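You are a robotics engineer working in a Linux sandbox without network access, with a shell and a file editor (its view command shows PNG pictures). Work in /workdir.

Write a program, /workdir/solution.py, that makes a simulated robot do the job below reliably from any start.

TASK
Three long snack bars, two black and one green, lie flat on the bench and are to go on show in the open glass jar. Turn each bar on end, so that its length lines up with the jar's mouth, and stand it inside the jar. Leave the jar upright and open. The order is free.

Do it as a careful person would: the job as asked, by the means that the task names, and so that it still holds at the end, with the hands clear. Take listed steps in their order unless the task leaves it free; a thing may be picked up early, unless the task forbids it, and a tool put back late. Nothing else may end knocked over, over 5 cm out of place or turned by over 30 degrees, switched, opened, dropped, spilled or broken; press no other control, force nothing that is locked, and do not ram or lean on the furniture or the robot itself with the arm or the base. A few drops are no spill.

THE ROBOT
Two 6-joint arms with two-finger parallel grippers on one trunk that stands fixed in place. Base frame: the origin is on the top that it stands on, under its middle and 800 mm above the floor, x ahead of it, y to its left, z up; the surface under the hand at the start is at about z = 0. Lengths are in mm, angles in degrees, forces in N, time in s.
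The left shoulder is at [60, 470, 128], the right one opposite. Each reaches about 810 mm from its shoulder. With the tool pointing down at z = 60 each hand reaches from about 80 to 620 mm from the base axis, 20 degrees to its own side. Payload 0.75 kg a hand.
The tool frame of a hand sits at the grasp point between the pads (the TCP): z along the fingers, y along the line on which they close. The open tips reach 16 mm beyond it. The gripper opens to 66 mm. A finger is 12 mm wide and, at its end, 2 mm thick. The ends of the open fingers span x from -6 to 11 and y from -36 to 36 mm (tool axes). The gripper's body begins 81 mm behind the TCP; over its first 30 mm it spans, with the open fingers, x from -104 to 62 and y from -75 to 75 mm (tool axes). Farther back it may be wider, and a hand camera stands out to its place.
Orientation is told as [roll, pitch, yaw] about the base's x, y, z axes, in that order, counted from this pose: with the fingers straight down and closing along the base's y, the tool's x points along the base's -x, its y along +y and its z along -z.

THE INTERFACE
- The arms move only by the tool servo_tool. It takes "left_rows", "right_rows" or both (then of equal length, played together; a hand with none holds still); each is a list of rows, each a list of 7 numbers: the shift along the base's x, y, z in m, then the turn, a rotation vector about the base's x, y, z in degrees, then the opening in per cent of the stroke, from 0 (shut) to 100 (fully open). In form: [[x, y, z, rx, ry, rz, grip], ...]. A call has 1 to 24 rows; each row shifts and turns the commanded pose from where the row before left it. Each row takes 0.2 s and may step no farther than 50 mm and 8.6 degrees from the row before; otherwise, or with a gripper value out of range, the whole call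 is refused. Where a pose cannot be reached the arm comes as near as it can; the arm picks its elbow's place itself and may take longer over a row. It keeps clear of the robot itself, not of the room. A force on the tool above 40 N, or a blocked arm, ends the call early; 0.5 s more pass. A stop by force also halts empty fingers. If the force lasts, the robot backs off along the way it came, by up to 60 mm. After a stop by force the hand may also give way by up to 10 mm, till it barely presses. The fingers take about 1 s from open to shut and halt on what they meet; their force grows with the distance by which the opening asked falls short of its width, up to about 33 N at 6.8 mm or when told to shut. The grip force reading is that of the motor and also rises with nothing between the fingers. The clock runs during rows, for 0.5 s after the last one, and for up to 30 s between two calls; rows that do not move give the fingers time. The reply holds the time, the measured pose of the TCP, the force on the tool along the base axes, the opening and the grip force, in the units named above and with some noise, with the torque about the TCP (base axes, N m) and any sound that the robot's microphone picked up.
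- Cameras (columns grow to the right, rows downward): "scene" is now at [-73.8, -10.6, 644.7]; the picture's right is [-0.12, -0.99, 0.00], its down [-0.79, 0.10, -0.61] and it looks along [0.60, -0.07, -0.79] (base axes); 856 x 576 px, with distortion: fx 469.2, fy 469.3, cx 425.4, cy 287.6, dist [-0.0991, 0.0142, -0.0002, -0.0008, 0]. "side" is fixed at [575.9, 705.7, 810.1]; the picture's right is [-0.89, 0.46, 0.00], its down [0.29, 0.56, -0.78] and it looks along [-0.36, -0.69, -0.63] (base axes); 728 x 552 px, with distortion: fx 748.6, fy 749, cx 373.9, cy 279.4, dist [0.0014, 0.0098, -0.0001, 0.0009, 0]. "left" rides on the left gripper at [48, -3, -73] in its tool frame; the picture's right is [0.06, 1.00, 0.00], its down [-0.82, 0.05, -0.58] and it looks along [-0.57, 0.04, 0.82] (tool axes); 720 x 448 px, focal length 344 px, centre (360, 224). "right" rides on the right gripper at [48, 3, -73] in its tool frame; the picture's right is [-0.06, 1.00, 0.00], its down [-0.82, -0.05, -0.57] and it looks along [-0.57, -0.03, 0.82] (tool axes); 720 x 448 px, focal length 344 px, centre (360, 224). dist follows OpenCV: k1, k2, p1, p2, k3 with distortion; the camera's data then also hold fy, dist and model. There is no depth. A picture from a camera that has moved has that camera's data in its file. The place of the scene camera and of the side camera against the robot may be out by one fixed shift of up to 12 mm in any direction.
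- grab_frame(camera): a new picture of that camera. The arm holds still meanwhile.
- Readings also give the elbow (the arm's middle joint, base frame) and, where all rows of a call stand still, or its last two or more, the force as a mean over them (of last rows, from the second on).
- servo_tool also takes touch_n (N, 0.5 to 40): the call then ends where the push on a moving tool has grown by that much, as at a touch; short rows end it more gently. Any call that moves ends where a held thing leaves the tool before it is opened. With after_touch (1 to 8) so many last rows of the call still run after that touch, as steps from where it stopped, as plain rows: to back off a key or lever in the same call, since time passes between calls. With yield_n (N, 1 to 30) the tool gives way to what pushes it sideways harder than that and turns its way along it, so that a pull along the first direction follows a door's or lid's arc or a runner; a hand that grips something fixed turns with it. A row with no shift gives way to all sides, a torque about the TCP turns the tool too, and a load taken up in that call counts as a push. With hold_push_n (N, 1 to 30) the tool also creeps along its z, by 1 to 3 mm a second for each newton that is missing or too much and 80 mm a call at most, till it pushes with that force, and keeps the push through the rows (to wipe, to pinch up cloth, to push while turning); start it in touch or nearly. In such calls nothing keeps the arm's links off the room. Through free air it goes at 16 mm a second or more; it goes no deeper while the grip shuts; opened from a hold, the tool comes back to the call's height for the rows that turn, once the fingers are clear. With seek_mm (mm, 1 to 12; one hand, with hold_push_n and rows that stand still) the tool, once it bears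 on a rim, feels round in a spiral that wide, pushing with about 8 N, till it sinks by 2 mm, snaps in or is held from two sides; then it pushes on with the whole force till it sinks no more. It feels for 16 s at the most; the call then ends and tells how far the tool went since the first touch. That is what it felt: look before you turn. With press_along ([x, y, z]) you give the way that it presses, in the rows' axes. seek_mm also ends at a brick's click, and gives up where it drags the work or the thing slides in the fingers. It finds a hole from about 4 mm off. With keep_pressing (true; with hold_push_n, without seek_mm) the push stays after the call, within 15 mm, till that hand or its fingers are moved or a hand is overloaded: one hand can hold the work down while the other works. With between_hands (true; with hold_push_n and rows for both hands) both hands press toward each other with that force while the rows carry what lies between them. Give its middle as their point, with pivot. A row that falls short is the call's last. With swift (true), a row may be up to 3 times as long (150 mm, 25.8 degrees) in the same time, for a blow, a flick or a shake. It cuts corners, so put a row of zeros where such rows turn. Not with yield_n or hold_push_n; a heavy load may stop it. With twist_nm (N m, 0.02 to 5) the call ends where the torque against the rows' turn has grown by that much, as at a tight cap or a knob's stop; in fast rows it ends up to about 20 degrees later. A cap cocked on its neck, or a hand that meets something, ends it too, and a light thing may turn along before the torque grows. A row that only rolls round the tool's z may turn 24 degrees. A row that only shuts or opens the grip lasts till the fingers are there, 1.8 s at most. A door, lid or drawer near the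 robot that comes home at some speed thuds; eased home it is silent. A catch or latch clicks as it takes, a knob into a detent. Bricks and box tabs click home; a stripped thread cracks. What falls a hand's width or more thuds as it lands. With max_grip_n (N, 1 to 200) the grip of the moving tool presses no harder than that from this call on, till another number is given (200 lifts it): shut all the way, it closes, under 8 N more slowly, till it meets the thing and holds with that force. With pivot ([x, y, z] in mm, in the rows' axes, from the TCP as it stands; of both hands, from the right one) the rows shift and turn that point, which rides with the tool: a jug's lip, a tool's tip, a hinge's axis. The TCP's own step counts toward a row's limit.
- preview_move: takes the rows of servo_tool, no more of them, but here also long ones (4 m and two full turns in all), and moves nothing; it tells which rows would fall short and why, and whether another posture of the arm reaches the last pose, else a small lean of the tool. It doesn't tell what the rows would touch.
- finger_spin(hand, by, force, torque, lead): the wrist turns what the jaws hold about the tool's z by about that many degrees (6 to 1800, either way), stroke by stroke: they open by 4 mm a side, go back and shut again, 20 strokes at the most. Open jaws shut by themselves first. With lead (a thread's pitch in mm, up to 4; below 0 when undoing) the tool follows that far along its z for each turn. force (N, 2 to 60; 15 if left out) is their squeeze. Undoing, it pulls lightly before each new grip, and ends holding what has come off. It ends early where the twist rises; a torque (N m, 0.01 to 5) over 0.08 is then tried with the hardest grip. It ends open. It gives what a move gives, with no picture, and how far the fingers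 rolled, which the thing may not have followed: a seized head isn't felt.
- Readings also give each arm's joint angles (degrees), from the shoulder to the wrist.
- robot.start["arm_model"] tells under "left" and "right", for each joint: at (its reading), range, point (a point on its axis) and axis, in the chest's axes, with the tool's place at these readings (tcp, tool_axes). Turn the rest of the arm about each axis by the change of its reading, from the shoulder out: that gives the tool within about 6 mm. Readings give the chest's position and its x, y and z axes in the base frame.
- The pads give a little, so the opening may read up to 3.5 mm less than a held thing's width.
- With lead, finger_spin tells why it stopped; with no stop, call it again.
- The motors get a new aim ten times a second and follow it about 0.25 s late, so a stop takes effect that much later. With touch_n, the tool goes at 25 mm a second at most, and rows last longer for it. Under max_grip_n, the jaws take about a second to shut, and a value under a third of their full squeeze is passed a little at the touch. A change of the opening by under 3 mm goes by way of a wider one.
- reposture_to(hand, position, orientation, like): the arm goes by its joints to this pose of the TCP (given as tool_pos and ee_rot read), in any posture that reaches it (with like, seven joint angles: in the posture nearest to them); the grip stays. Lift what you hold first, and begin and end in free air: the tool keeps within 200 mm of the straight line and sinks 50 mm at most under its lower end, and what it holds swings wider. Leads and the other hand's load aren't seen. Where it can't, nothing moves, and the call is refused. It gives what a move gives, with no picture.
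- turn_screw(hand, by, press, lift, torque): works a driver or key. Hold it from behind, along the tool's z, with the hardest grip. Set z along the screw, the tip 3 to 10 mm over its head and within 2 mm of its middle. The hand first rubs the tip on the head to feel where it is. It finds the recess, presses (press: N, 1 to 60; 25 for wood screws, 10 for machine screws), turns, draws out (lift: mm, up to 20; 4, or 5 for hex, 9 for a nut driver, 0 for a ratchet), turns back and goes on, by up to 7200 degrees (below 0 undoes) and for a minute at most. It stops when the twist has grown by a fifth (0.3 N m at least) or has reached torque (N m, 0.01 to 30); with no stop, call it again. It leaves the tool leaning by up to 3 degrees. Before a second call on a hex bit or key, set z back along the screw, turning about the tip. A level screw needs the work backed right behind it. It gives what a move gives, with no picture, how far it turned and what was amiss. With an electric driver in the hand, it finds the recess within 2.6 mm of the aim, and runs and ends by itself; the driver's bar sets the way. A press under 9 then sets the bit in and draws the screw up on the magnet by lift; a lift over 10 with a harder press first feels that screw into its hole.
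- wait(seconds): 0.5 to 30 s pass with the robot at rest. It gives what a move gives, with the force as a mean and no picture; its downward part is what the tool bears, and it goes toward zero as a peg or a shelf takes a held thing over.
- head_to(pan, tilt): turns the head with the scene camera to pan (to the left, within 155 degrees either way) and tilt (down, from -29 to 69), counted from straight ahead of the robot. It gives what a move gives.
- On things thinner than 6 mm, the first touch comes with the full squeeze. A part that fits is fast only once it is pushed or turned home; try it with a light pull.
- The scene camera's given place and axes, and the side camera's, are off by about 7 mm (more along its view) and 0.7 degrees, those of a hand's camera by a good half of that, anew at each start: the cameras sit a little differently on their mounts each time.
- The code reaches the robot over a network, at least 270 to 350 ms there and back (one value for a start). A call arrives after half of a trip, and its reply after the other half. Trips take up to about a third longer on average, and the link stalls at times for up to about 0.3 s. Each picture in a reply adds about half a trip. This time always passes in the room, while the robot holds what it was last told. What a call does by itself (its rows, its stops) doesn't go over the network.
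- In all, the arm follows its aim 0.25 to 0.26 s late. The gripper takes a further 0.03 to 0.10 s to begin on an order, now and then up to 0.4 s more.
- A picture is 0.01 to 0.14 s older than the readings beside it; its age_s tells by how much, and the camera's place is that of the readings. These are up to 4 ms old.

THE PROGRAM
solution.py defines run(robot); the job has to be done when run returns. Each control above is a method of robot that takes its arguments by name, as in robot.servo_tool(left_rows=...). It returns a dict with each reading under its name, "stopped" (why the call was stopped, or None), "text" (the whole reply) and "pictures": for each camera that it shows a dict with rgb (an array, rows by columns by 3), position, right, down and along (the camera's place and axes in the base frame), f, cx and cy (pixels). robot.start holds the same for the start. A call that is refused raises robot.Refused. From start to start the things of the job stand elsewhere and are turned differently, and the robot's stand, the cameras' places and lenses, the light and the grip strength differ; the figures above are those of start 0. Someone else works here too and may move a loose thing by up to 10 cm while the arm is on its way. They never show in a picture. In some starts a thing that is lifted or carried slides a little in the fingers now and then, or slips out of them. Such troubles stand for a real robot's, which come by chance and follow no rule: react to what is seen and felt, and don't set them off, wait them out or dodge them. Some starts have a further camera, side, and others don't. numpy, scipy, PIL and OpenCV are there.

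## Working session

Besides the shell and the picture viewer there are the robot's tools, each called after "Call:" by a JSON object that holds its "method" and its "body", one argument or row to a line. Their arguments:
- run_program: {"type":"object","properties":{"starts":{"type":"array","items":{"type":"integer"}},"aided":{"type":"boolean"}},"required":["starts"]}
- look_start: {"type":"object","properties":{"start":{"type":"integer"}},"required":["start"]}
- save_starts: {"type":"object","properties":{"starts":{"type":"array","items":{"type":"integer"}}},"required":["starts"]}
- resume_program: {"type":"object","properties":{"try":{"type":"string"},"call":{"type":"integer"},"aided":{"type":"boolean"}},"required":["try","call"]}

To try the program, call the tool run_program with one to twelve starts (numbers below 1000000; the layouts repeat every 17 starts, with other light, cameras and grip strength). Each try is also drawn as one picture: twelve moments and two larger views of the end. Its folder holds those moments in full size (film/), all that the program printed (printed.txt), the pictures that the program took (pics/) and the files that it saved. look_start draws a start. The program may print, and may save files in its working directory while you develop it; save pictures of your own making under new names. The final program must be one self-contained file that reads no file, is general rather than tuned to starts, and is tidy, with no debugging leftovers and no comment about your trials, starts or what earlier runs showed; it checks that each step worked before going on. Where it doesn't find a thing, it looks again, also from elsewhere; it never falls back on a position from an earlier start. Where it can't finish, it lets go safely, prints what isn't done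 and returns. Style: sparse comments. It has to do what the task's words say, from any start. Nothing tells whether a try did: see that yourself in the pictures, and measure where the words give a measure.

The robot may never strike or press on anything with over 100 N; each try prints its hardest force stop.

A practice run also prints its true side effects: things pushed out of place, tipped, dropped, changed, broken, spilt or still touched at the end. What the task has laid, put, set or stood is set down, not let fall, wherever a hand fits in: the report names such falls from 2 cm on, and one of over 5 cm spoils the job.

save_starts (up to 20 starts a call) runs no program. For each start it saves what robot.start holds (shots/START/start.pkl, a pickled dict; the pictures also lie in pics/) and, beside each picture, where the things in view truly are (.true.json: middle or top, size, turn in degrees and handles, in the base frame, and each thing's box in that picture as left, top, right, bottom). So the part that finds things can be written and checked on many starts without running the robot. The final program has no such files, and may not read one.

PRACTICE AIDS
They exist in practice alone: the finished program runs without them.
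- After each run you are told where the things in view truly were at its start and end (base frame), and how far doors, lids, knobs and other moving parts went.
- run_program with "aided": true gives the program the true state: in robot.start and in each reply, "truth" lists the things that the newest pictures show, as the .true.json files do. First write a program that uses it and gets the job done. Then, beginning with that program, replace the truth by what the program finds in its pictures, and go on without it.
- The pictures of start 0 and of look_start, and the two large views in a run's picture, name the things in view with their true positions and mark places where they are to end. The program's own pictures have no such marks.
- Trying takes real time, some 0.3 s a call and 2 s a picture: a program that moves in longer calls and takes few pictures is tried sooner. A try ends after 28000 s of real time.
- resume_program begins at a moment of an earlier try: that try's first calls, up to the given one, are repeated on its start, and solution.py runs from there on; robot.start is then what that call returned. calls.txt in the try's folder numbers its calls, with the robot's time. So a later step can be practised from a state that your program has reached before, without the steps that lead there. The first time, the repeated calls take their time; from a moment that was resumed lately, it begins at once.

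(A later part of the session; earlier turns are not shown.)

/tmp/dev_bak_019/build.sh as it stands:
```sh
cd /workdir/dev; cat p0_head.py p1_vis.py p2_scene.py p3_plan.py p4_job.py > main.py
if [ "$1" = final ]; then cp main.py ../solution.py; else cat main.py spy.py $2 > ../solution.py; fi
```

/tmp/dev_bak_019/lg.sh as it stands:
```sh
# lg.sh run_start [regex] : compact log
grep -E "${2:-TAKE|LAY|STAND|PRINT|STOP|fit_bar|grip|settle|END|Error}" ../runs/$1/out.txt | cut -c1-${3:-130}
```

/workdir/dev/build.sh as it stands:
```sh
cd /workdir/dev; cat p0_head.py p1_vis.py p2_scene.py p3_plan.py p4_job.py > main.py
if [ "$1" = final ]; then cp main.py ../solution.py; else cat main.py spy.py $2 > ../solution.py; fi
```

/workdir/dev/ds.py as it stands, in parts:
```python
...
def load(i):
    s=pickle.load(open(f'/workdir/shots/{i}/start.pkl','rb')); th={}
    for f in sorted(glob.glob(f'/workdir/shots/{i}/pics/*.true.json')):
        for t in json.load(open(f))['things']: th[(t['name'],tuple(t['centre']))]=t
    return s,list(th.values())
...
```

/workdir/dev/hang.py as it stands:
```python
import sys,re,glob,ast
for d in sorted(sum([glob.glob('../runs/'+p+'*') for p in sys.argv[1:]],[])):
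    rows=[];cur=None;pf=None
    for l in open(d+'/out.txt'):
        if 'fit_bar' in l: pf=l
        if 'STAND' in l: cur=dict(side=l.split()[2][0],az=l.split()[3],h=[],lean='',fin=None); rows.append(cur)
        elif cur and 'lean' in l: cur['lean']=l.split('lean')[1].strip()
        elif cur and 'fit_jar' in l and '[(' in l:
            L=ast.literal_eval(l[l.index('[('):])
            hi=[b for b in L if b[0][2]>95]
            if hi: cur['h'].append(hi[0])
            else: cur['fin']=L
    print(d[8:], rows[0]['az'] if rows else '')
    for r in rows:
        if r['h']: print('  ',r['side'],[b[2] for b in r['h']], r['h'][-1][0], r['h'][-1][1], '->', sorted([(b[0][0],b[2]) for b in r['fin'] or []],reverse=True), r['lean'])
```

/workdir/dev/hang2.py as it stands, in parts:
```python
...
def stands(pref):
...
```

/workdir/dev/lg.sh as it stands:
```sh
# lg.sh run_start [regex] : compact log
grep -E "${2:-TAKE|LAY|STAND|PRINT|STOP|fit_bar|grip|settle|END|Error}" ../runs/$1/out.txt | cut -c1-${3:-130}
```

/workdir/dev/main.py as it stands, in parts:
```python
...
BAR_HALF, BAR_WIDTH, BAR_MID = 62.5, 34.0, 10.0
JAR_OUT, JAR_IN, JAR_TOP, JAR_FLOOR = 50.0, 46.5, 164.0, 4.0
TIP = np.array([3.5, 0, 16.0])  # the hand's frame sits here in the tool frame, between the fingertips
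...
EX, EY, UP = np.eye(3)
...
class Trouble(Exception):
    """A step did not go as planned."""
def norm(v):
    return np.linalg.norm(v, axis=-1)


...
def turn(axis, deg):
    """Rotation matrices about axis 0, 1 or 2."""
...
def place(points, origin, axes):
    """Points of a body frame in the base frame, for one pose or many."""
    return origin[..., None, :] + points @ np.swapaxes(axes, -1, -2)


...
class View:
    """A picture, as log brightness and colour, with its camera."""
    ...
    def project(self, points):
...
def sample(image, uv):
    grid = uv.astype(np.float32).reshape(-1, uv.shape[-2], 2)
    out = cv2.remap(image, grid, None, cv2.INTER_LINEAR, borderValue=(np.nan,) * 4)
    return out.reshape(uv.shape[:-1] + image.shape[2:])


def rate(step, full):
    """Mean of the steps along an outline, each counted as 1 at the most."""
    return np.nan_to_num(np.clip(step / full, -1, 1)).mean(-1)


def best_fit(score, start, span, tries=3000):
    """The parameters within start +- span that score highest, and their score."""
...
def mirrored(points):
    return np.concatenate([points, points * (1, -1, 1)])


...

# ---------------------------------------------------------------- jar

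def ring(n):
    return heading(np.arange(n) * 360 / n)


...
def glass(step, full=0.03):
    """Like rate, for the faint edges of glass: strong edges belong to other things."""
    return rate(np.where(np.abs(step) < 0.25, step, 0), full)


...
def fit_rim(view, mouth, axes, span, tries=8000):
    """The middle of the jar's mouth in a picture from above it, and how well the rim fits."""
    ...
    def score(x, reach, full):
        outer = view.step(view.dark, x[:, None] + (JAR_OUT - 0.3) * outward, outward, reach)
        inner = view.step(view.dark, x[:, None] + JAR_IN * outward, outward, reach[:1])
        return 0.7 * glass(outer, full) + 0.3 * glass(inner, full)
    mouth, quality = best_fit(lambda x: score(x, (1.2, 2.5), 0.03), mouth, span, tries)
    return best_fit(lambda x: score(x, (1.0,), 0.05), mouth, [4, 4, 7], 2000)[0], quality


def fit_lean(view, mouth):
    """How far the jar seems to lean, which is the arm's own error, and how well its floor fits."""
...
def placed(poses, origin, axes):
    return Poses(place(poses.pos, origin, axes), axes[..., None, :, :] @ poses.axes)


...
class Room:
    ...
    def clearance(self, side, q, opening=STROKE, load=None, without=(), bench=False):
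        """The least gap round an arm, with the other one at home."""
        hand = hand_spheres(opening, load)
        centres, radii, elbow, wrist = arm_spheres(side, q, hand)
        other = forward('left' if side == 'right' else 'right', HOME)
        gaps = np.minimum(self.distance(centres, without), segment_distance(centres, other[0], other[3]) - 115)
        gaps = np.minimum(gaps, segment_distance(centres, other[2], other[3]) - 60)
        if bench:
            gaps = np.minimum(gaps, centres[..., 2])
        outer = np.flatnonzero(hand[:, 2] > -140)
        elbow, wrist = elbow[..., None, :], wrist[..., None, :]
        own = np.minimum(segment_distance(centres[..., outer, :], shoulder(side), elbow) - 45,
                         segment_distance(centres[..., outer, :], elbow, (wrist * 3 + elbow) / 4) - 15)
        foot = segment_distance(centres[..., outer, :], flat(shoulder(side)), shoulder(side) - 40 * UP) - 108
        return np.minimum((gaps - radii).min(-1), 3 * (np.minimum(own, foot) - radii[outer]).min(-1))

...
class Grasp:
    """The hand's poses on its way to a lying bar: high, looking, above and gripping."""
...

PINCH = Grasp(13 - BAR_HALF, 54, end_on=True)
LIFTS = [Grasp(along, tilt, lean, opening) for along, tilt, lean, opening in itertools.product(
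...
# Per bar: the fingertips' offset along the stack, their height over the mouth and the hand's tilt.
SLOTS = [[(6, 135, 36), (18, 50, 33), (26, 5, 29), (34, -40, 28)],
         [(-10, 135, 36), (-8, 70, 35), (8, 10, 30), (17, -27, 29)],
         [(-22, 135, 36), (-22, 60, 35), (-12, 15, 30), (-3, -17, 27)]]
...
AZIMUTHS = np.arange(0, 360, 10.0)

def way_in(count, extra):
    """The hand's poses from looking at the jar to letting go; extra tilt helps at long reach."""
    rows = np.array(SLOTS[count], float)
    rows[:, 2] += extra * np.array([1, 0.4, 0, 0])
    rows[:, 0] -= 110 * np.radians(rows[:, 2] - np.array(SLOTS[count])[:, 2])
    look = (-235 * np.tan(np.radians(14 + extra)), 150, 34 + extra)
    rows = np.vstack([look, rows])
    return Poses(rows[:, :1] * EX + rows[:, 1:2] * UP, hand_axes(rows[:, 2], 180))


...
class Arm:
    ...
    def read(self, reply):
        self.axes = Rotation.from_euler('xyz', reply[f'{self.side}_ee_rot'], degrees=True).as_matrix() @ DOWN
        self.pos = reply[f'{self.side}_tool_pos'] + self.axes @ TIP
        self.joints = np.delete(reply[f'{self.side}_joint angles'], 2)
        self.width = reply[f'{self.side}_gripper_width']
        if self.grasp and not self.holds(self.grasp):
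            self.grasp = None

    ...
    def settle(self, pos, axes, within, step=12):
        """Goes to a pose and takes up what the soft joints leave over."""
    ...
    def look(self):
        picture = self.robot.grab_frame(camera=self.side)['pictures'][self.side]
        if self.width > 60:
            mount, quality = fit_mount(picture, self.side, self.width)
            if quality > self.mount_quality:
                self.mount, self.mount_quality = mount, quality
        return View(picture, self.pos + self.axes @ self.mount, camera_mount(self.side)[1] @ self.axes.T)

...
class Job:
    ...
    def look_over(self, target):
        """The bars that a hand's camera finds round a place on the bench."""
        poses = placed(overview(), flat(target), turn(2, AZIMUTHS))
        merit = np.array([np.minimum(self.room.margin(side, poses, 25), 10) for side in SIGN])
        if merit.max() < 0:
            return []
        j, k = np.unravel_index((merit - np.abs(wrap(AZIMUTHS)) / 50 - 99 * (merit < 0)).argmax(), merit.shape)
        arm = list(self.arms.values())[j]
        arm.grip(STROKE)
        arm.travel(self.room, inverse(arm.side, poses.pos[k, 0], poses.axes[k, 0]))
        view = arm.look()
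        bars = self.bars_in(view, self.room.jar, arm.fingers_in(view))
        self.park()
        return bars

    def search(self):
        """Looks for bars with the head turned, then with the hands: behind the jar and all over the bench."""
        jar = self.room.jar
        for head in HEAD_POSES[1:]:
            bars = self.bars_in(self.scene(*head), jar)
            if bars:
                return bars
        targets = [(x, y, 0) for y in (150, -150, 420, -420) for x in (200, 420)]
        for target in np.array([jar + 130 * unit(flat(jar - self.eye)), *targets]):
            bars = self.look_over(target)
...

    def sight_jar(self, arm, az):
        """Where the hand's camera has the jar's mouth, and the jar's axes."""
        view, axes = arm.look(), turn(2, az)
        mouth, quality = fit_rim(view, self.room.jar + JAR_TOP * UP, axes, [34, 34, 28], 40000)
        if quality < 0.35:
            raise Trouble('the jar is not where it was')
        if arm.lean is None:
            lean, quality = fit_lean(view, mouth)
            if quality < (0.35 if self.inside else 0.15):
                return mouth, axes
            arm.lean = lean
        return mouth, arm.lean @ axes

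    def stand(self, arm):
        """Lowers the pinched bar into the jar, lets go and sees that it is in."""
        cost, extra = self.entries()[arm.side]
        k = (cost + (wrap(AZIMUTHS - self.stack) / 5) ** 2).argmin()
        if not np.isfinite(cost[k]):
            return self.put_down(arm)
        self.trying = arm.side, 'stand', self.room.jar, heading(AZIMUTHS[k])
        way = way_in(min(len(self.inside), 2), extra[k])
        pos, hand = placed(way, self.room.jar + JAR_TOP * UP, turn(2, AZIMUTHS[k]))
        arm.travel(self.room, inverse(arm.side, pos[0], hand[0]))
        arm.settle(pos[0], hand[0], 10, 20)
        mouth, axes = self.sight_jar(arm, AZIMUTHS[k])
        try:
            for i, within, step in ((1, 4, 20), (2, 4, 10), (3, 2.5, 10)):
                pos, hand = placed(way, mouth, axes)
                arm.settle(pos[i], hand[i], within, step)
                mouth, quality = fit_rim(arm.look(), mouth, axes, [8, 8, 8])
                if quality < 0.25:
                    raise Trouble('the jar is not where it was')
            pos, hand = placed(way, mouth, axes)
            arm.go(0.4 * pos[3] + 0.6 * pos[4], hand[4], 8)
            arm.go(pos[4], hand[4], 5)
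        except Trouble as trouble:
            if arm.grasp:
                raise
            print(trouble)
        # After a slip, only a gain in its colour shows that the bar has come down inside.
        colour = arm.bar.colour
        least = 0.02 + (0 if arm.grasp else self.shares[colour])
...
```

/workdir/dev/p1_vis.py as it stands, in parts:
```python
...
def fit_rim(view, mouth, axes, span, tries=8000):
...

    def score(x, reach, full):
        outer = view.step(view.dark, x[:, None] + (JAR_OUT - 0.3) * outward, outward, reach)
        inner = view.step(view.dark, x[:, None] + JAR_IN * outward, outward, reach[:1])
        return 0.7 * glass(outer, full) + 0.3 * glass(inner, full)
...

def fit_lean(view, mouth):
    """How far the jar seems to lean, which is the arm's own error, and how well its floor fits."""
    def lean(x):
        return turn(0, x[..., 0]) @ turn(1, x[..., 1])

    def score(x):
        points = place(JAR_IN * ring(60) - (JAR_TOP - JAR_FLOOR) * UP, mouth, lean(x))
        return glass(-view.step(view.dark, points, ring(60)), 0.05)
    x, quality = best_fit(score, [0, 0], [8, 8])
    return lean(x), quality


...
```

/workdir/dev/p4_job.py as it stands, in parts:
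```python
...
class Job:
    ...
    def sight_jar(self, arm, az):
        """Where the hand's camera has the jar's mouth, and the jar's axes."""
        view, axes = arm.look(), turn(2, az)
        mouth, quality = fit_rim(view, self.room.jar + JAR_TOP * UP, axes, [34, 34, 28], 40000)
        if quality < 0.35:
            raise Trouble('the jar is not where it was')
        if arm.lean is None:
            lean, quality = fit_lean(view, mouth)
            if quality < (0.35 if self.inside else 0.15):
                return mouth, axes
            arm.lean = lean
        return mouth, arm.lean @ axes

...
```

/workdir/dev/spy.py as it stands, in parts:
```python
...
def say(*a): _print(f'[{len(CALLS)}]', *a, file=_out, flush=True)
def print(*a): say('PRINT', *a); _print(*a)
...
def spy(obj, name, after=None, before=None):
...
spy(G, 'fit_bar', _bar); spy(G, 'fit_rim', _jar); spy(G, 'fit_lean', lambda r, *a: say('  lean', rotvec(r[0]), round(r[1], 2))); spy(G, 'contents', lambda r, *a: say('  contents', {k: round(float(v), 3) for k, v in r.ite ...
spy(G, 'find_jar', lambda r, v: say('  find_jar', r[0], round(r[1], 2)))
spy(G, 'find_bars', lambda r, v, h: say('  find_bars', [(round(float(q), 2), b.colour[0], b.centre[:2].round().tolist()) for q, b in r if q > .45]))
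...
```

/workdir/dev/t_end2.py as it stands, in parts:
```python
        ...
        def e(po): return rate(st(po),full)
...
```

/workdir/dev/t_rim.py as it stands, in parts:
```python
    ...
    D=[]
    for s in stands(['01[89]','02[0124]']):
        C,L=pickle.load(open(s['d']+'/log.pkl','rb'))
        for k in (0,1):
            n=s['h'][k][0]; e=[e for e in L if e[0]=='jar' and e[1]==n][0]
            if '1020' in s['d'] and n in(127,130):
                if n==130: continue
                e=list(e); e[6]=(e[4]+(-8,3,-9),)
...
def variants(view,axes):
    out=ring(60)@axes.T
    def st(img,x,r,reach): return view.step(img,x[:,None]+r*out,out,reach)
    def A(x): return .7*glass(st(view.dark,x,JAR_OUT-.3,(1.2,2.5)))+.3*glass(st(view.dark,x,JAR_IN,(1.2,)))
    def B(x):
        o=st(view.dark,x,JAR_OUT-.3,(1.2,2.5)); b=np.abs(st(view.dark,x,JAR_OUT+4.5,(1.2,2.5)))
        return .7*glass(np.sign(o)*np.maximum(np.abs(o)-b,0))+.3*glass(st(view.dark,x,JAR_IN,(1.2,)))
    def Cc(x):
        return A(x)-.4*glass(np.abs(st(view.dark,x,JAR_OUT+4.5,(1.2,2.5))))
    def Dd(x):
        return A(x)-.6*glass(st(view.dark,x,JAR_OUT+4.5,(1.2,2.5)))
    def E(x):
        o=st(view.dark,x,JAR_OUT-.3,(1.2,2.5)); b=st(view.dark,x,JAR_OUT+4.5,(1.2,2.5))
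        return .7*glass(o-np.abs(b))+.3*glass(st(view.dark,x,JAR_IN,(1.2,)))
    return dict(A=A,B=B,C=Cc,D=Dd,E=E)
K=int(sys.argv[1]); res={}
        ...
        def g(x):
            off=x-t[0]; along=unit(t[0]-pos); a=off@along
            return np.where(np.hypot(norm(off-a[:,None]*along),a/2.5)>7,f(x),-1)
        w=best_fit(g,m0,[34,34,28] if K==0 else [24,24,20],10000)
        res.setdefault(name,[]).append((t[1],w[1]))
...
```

```bash
cd /workdir/dev; python - <<'E'
s=open('p1_vis.py').read()
s=s.replace('''        inner = view.step(view.dark, x[:, None] + JAR_IN * outward, outward, reach[:1])
        return 0.7 * glass(outer, full) + 0.3 * glass(inner, full)
    mouth, quality = best_fit(lambda x: score(x, (1.2, 2.5), 0.03), mouth, span, tries)
''','''        inner = view.step(view.dark, x[:, None] + JAR_IN * outward, outward, reach[:1])
        return 0.7 * glass(outer, full) + 0.3 * glass(inner, full)

    def shading(x):
        return glass(view.step(view.dark, x[:, None] + (JAR_OUT + 4.5) * outward, outward, (1.2, 2.5)))
    mouth, quality = best_fit(lambda x: score(x, (1.2, 2.5), 0.03) - 0.6 * shading(x), mouth, span, tries)
''')
s=s.replace('''

# ---------------------------------------------------------------- jar
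''','''

def fit_droop(view, centre, axes):
    """By what angle a pinched bar's far end has swung from its place, from its outline seen end on."""
    background = np.array([[-32, y, z] for y in range(-8, 9, 2) for z in range(20, 30, 2)])
    background = np.median(sample(view.rgb, view.project(place(background, centre, axes))), 0)
    unlike = np.minimum(norm(view.rgb - background), 0.35)
    near_flanks = mirrored(np.linspace([-32, 16.3, 1], [-32, 11.7, 8], 8)), mirrored(np.tile([0, 0.84, 0.55], (8, 1)))
    far_back = np.linspace([32, -7, BAR_MID], [32, 7, BAR_MID], 8), np.tile(UP, (8, 1))

    def score(x):
        turned = axes @ turn(2, x[:, 5]) @ turn(1, x[:, 4]) @ turn(0, x[:, 3])
        middle = centre + (PINCH_AT * EX + x[:, :3]) @ axes.T - turned @ (PINCH_AT * EX)
        return sum(rate(view.step(unlike, place(points, middle, turned), place(outward, 0 * middle, turned)), 0.35)
                   for points, outward in (near_flanks, far_back)) / 2
    x, quality = best_fit(score, np.zeros(6), [0, 2, 6, 8, 10, 8], 6000)
    return np.clip(-x[4], -4, 7) if quality > 0.5 else 0


# ---------------------------------------------------------------- jar
''')
open('p1_vis.py','w').write(s)
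s=open('p0_head.py').read()
s=s.replace("JAR_OUT, JAR_IN,","PINCH_AT = 13 - BAR_HALF\nJAR_OUT, JAR_IN,",1)
open('p0_head.py','w').write(s)
s=open('p3_plan.py').read()
s=s.replace("Grasp(13 - BAR_HALF, 54","Grasp(PINCH_AT, 54")
s=s.replace("3 * (np.minimum(own, foot) - radii[outer]).min(-1))","np.minimum(3 * (own - radii[outer]), 1.5 * (foot - radii[outer])).min(-1))")
s=s.replace("(26, 5, 29), (34, -40, 28)","(26, 5, 30), (34, -40, 29)")
s=s.replace('''def way_in(count, extra):
    """The hand's poses from looking at the jar to letting go; extra tilt helps at long reach."""
    rows = np.array(SLOTS[count], float)
    rows[:, 2] += extra * np.array([1, 0.4, 0, 0])
    rows[:, 0] -= 110 * np.radians(rows[:, 2] - np.array(SLOTS[count])[:, 2])
''','''def way_in(count, extra, droop=0):
    """The hand's poses from looking at the jar to letting go; extra tilt helps at long reach."""
    rows = np.array(SLOTS[count], float)
    rows += np.outer([1, 0.4, 0, 0], [-110 * np.radians(extra), 0, extra])
    rows += np.outer(np.maximum(droop, [0, 0, droop, droop]), [0, 1.2 * (droop > 0), 1])
''')
open('p3_plan.py','w').write(s)
s=open('p4_job.py').read()
s=s.replace('''    def sight_jar(self, arm, az):
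        """Where the hand's camera has the jar's mouth, and the jar's axes."""
        view, axes = arm.look(), turn(2, az)
''','''    def sight_jar(self, arm, view, az):
        """Where the hand's camera has the jar's mouth, and the jar's axes."""
        axes = turn(2, az)
''')
s=s.replace('''        way = way_in(min(len(self.inside), 2), extra[k])
        pos, hand = placed(way, self.room.jar + JAR_TOP * UP, turn(2, AZIMUTHS[k]))
''','''        slot = min(len(self.inside), 2)
        pos, hand = placed(way_in(slot, extra[k]), self.room.jar + JAR_TOP * UP, turn(2, AZIMUTHS[k]))
''')
s=s.replace('''        mouth, axes = self.sight_jar(arm, AZIMUTHS[k])
        try:
            for i, within, step in ((1, 4, 20), (2, 4, 10), (3, 2.5, 10)):
                pos, hand = placed(way, mouth, axes)
                arm.settle(pos[i], hand[i], within, step)
                mouth, quality = fit_rim(arm.look(), mouth, axes, [8, 8, 8])
                if quality < 0.25:
                    raise Trouble('the jar is not where it was')
            pos, hand = placed(way, mouth, axes)
''','''        view = arm.look()
        mouth, axes = self.sight_jar(arm, view, AZIMUTHS[k])
        way = way_in(slot, extra[k], fit_droop(view, arm.pos + arm.axes @ PINCH.load.pos, arm.axes @ PINCH.load.axes))
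        pos, hand = placed(way, mouth, axes)
        try:
            for i, within, step, span in ((1, 4, 20, 22), (2, 4, 10, 10), (3, 2.5, 10, 9)):
                arm.settle(pos[i], hand[i], within, step)
                mouth, quality = fit_rim(arm.look(), mouth, axes, [span] * 3, 1000 * span)
                if quality < 0.25:
                    raise Trouble('the jar is not where it was')
                pos, hand = placed(way, mouth, axes)
                if norm(pos[i] - arm.pos) > 14:
                    arm.settle(pos[i], hand[i], within, step)
''')
open('p4_job.py','w').write(s)
s=open('spy.py').read()
s=s.replace("spy(G, 'find_jar'","spy(G, 'fit_droop', lambda r, *a: say('  droop', round(float(r), 1)))\nspy(G, 'find_jar'")
open('spy.py','w').write(s)
E
sh build.sh; grep -n "fit_rim\|fit_lean\|look" fake.py | head; cat > t_chk.py <<'E'
from main import *
import pickle
from hang2 import stands
np.set_printoptions(precision=2,suppress=True,linewidth=200)
S=pickle.load(open('/tmp/hang.pkl','rb')); R=pickle.load(open('/tmp/R0.35.pkl','rb'))
d=np.array([fit_droop(s['view'],*PINCH.load) for s in S]); r=R[:,0]+d; print(r.mean(),r.std(),np.sort(r)[[0,1,2,-3,-2,-1]])
print(way_in(1,6,4).pos, way_in(1,0,-3).pos)
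del S
Q={1:[],2:[],3:[]}
for s in stands(['019','024']):
    C,L=pickle.load(open(s['d']+'/log.pkl','rb'))
    for k,span in ((1,22),(2,10),(3,9)):
        n=s['h'][k][0]; e=[e for e in L if e[0]=='jar' and e[1]==n][0]; side=s['side']
        v=View(dict(C[n-1][2]['pictures'][side],rgb=cv2.imread(f"{s['d']}/my_{n:03d}_{side}.png")[:,:,::-1].copy()),e[2],e[3])
        m,q=fit_rim(v,e[4],e[5],[span]*3,1000*span); Q[k].append(q)
        if norm(m-e[6][0])>3: print(s['d'][8:],n,k,(m-e[6][0])@e[5],round(q,2),round(e[6][2],2))
for k in Q: print(k,np.sort(Q[k])[:6])
E
timeout 570 python t_chk.py
```

```text
32:Job.survey=survey; Arm.look=lambda a:None
33:fit_bar=lambda v,b,*a,**k:(b,1); fit_rim=lambda v,m,a,*s:(m,1); fit_lean=lambda *a:(np.eye(3),1); contents=lambda *a:dict(black=.2,green=.2)
0.11816204807094875 1.5208573356853645 [-4.62 -3.42 -1.71  3.4   4.74  5.04]
[[-85.53   0.   150.  ]
 [-21.52   0.   139.8 ]
 [-12.61   0.    74.8 ]
 [  8.     0.    14.8 ]
 [ 17.     0.   -22.2 ]] [[-58.59   0.   150.  ]
 [-10.     0.   135.  ]
 [ -8.     0.    70.  ]
 [  8.     0.    10.  ]
 [ 17.     0.   -27.  ]]
019_start15 25 3 [-2.28  1.97  1.27] 0.44 0.41
019_start15 59 1 [-0.56  1.1  -2.81] 0.68 0.74
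019_start4 28 3 [-2.15 -4.16 -4.19] 0.49 0.48
019_start9 26 2 [  1.23   0.16 -15.56] 0.58 0.54
024_start1020 130 1 [-4.93 -2.39 25.2 ] 0.76 0.49
024_start1020 133 2 [ -8.23  -0.14 -14.44] 0.24 0.26
024_start1020 138 3 [-10.   -12.14  19.59] 0.39 0.24
1 [0.53 0.54 0.58 0.6  0.61 0.62]
2 [0.24 0.41 0.45 0.47 0.48 0.5 ]
3 [0.39 0.4  0.41 0.42 0.42 0.44]
```

```bash
cd /workdir/dev; sh lg.sh 019_start9 "fit_jar" 100 | head -4; cat > t_chk2.py <<'E'
from main import *
import pickle
ims=[]
for d,n,span in (('019_start9',26,10),('019_start4',28,9)):
    d='../runs/'+d; C,L=pickle.load(open(d+'/log.pkl','rb')); e=[e for e in L if e[0]=='jar' and e[1]==n][0]; side='right'
    im=cv2.imread(f"{d}/my_{n:03d}_{side}.png"); v=View(dict(C[n-1][2]['pictures'][side],rgb=im[:,:,::-1].copy()),e[2],e[3])
    m,q=fit_rim(v,e[4],e[5],[span]*3,1000*span); print((m-e[4])@e[5],(e[6][0]-e[4])@e[5])
    im=cv2.resize(np.clip((im.astype(float)-np.median(im))*2+170,0,255).astype('u1'),None,fx=2,fy=2)
    for mm,col in ((e[6][0],(255,0,0)),(m,(0,0,255))):
        for p in v.project(mm+JAR_OUT*ring(30)@e[5].T): cv2.circle(im,tuple(int(round(2*t+.5)) for t in p),2,col,-1)
    ims.append(im[:700,370:1070])
cv2.imwrite('../pics/z.png',np.hstack(ims))
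E
python t_chk2.py
```

```text
[20]   fit_jar [ 0.5 -2.4  1.3] [-0.7  0.1 -0. ] 0.7 [([-72, 0, 263], 3, 83)]
[22]   fit_jar [ 0.4  0.8 -0.3] [1.1 1.1 0. ] 0.77 [([-6, -2, 250], 2, 84)]
[26]   fit_jar [ 1.8 -0.2  0.6] [0.7 0.6 0. ] 0.54 [([6, -4, 163], 3, 82)]
[29]   fit_jar [ 0.7  0.9 -0.2] [0.6 0.9 0. ] 0.51 [([11, -2, 121], 3, 77)]
[  3.01481848  -0.08131424 -15.0056091 ] [ 1.78139572 -0.23755939  0.55218465]
[-1.27893708 -0.851329   -0.54610799] [0.87234237 3.30652462 3.6434319 ]
```

View /workdir/pics/z.png

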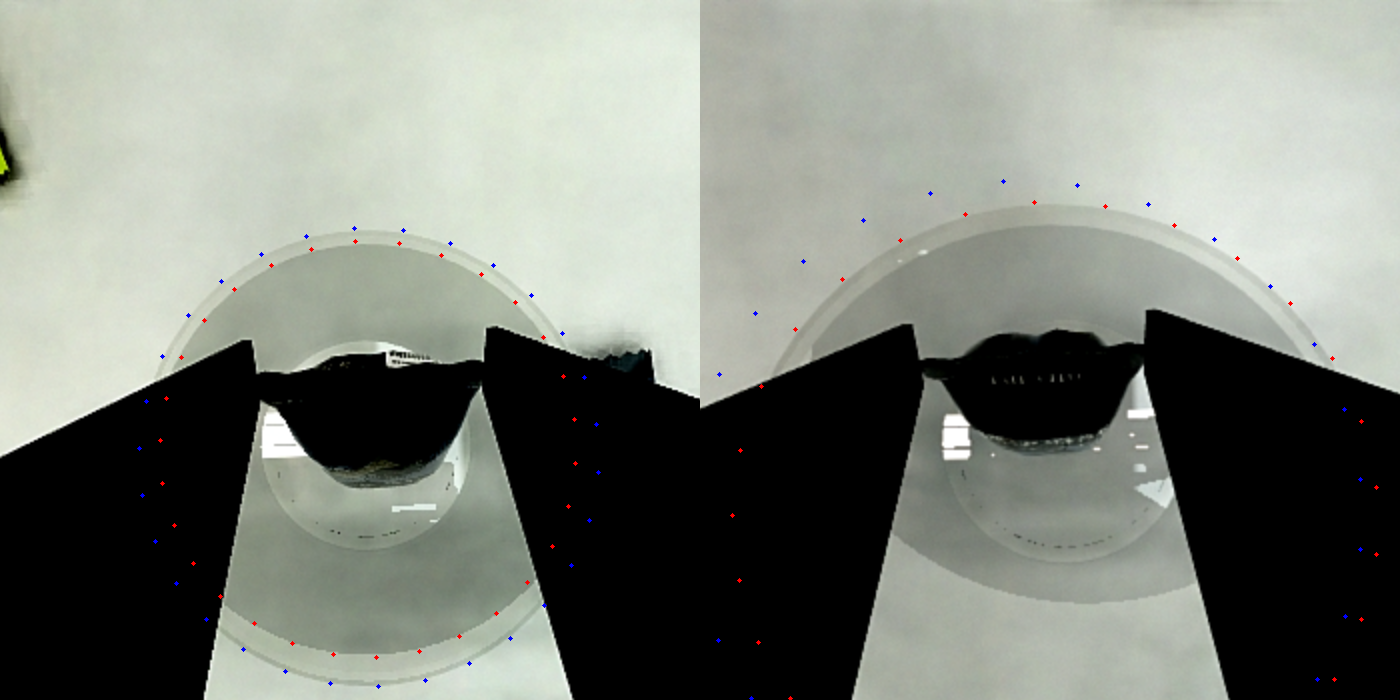

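```bash
cd /workdir/dev; rm /tmp/rim.pkl; python - <<'E'
s=open('t_rim.py').read()
s=s.replace("for k in (0,1):","for k in (0,1,2,3):").replace("""if '1020' in s['d'] and n in(127,130):
                if n==130: continue""","""if '1020' in s['d'] and n in(127,130,133,138):
                if n>127: continue""").replace("stands(['01[89]','02[0124]'])","stands(['019','02[014]'])")
s=s.replace("    return dict(A=A,B=B,C=Cc,D=Dd,E=E)","""    def mk(w,p,r):
        return lambda x: w*glass(st(view.dark,x,JAR_OUT-.3,(1.2,2.5)))+(1-w)*glass(st(view.dark,x,JAR_IN,(1.2,)))-p*glass(st(view.dark,x,JAR_OUT+r,(1.2,2.5)))
    def ridge(x):
        return mk(.65,.6,3.3)(x)-.25*glass(st(view.dark,x,JAR_OUT-1.5,(1.2,)))
    return dict(D=mk(.7,.6,4.5),F=mk(.7,.6,3.3),G=mk(.6,.5,3.3),R=ridge)""")
s=s.replace("[34,34,28] if K==0 else [24,24,20],10000)","[[34,34,28],[22,22,22],[10,10,14],[10,10,12]][K],4000)").replace("a/2.5)>7","a/[2.5,1.7,1.4,1][K])>[7,6,4,4][K]")
open('t_rim.py','w').write(s)
E
(python t_rim.py 0; python t_rim.py 2) > /tmp/r0.txt 2>&1 & sleep 20; (python t_rim.py 1; python t_rim.py 3) > /tmp/r1.txt 2>&1; wait; cat /tmp/r0.txt /tmp/r1.txt
```

```text
Still running in the background as job /tmp/bash_jobs.1000/8ec5587d702b (pid 7157).
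```

```bash
cat /tmp/bash_jobs.1000/8ec5587d702b/stdout /tmp/bash_jobs.1000/8ec5587d702b/stderr
```

```text
D 58 true min [0.39 0.4  0.48 0.49] false max [0.54 0.56 0.56 0.63] margin [-0.03  0.01  0.02  0.04  0.06] 0.22
F 58 true min [0.41 0.42 0.48 0.5 ] false max [0.51 0.52 0.53 0.55] margin [0.03 0.04 0.07 0.08 0.08] 0.26
G 58 true min [0.36 0.38 0.44 0.48] false max [0.52 0.53 0.54 0.56] margin [-0.01  0.04  0.06  0.08  0.08] 0.23
R 58 true min [0.38 0.4  0.41 0.47] false max [0.47 0.47 0.48 0.5 ] margin [-0.07  0.05  0.1   0.11  0.12] 0.32
D 57 true min [0.41 0.45 0.47 0.48] false max [0.61 0.64 0.64 0.64] margin [-0.03 -0.02  0.03  0.04  0.05] 0.14
F 57 true min [0.43 0.45 0.46 0.47] false max [0.54 0.54 0.54 0.59] margin [-0.01  0.04  0.04  0.05  0.07] 0.19
G 57 true min [0.42 0.42 0.42 0.43] false max [0.53 0.53 0.56 0.56] margin [-0.02  0.02  0.05  0.07  0.07] 0.18
R 57 true min [0.53 0.53 0.54 0.54] false max [0.56 0.56 0.58 0.6 ] margin [0.08 0.09 0.09 0.1  0.12] 0.24
D 57 true min [0.53 0.54 0.58 0.6 ] false max [0.65 0.66 0.66 0.69] margin [0.03 0.05 0.05 0.05 0.06] 0.18
F 57 true min [0.55 0.56 0.57 0.59] false max [0.6  0.6  0.61 0.61] margin [0.01 0.03 0.1  0.11 0.11] 0.22
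G 57 true min [0.54 0.55 0.57 0.57] false max [0.6  0.6  0.61 0.61] margin [0.03 0.06 0.09 0.12 0.12] 0.21
R 57 true min [0.48 0.49 0.54 0.55] false max [0.56 0.56 0.57 0.58] margin [0.05 0.09 0.09 0.11 0.13] 0.23
D 57 true min [0.4  0.41 0.42 0.42] false max [0.48 0.49 0.49 0.49] margin [-0.01  0.04  0.04  0.05  0.06] 0.16
F 57 true min [0.39 0.41 0.42 0.44] false max [0.48 0.5  0.51 0.52] margin [0.   0.01 0.02 0.02 0.03] 0.17
G 57 true min [0.38 0.4  0.4  0.41] false max [0.43 0.45 0.47 0.48] margin [-0.01  0.02  0.04  0.05  0.05] 0.18
R 57 true min [0.44 0.5  0.52 0.52] false max [0.51 0.53 0.53 0.55] margin [-0.03  0.02  0.05  0.07  0.08] 0.25
```

```bash
cd /workdir/dev; python - <<'E'
s=open('p1_vis.py').read()
a=s.index("    def score(x, reach, full):"); b=s.index("def fit_lean")
s=s[:a]+'''    def edge(x, radius, reach, full=0.03):
        return glass(view.step(view.dark, x[:, None] + radius * outward, outward, reach), full)

    def rough(x):
        # A thin dark line with nothing outside it, and the wall's inner edge.
        return (0.65 * edge(x, JAR_OUT - 0.3, (1.2, 2.5)) - 0.25 * edge(x, JAR_OUT - 1.5, (1.2,))
                - 0.6 * edge(x, JAR_OUT + 3.3, (1.2, 2.5)) + 0.35 * edge(x, JAR_IN, (1.2,)))

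    def fine(x):
        return 0.7 * edge(x, JAR_OUT - 0.3, (1.0,), 0.05) + 0.3 * edge(x, JAR_IN, (1.0,), 0.05)
    mouth, quality = best_fit(rough, mouth, span, tries)
    return best_fit(fine, mouth, [3, 3, 5], 2000)[0], quality


'''+s[b:]
open('p1_vis.py','w').write(s)
s=open('p4_job.py').read()
s=s.replace("((1, 4, 20, 22), (2, 4, 10, 10), (3, 2.5, 10, 9))","((1, 4, 20, 22), (2, 4, 10, 9), (3, 2.5, 10, 8))")
open('p4_job.py','w').write(s)
s=open('t_chk.py').read()
s=s.replace("((1,22),(2,10),(3,9))","((0,34),(1,22),(2,9),(3,8))").replace("Q={1:","Q={0:[],1:")
a=s.index("S=pickle"); b=s.index("Q={")
s=s[:a]+s[b:]
open('t_chk.py','w').write(s)
s=open('fake.py').read()
s=s.replace("fit_bar=lambda","fit_droop=lambda *a:0; fit_bar=lambda")
open('fake.py','w').write(s)
E
sh build.sh; timeout 575 python t_chk.py
```

```text
019_start15 17 0 [ 3.86 -0.29 -8.87] 0.45 0.61
019_start15 25 3 [-2.27  1.97  1.27] 0.53 0.41
019_start15 59 1 [-3.12  0.76  4.25] 0.49 0.74
019_start4 28 3 [-2.15 -4.16 -4.19] 0.58 0.48
024_start1020 127 0 [-17.86   3.38  11.71] 0.4 0.42
024_start1020 130 1 [-4.93 -2.35 25.2 ] 0.72 0.49
024_start1020 133 2 [ -8.63  -1.19 -12.88] 0.24 0.26
024_start1020 138 3 [-7.   -4.29 12.79] 0.25 0.24
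024_start1026 129 0 [-4.78  0.98  8.22] 0.68 0.69
0 [0.4  0.4  0.45 0.47 0.48 0.5 ]
1 [0.49 0.49 0.55 0.55 0.55 0.56]
2 [0.24 0.53 0.53 0.54 0.54 0.55]
3 [0.25 0.44 0.52 0.52 0.53 0.53]
```

```bash
cd /workdir/dev; sed -i "s/if quality < 0.35:\$/if quality < 0.3:/; s/if quality < 0.25:\$/if quality < 0.3:/" p4_job.py; grep -n "quality <" p4_job.py; sh build.sh; timeout 500 python fake.py 8 10 1 2>&1 | tail -5
```

```text
294:        if quality < 0.5:
310:        if quality < 0.5 or norm(pos[3] - planned[3]) > (42 if self.failures(*self.trying) else 30):
317:            if quality < 0.5:
363:        if quality < 0.3:
367:            if quality < (0.35 if self.inside else 0.15):
391:                if quality < 0.3:
8 OK 613 8 r:b S0 r:b(0,-5,66) >[ 130. -240.]@-30 r:b S0 l:g(0,-5,66) >[250.   0.]@30 r:g S0
10 OK 560 6 l:b S250 l:g(0,-25,66) >[370. 320.]@75 l:g S250 l:b(0,-5,66) >[170.  80.]@30 l:b S250
1 OK 559 6 l:b S220 r:b(0,-5,66) >[ 290. -120.]@75 l:b S220 l:g(22,-25,52) >[290. 200.]@0 l:g S220
```

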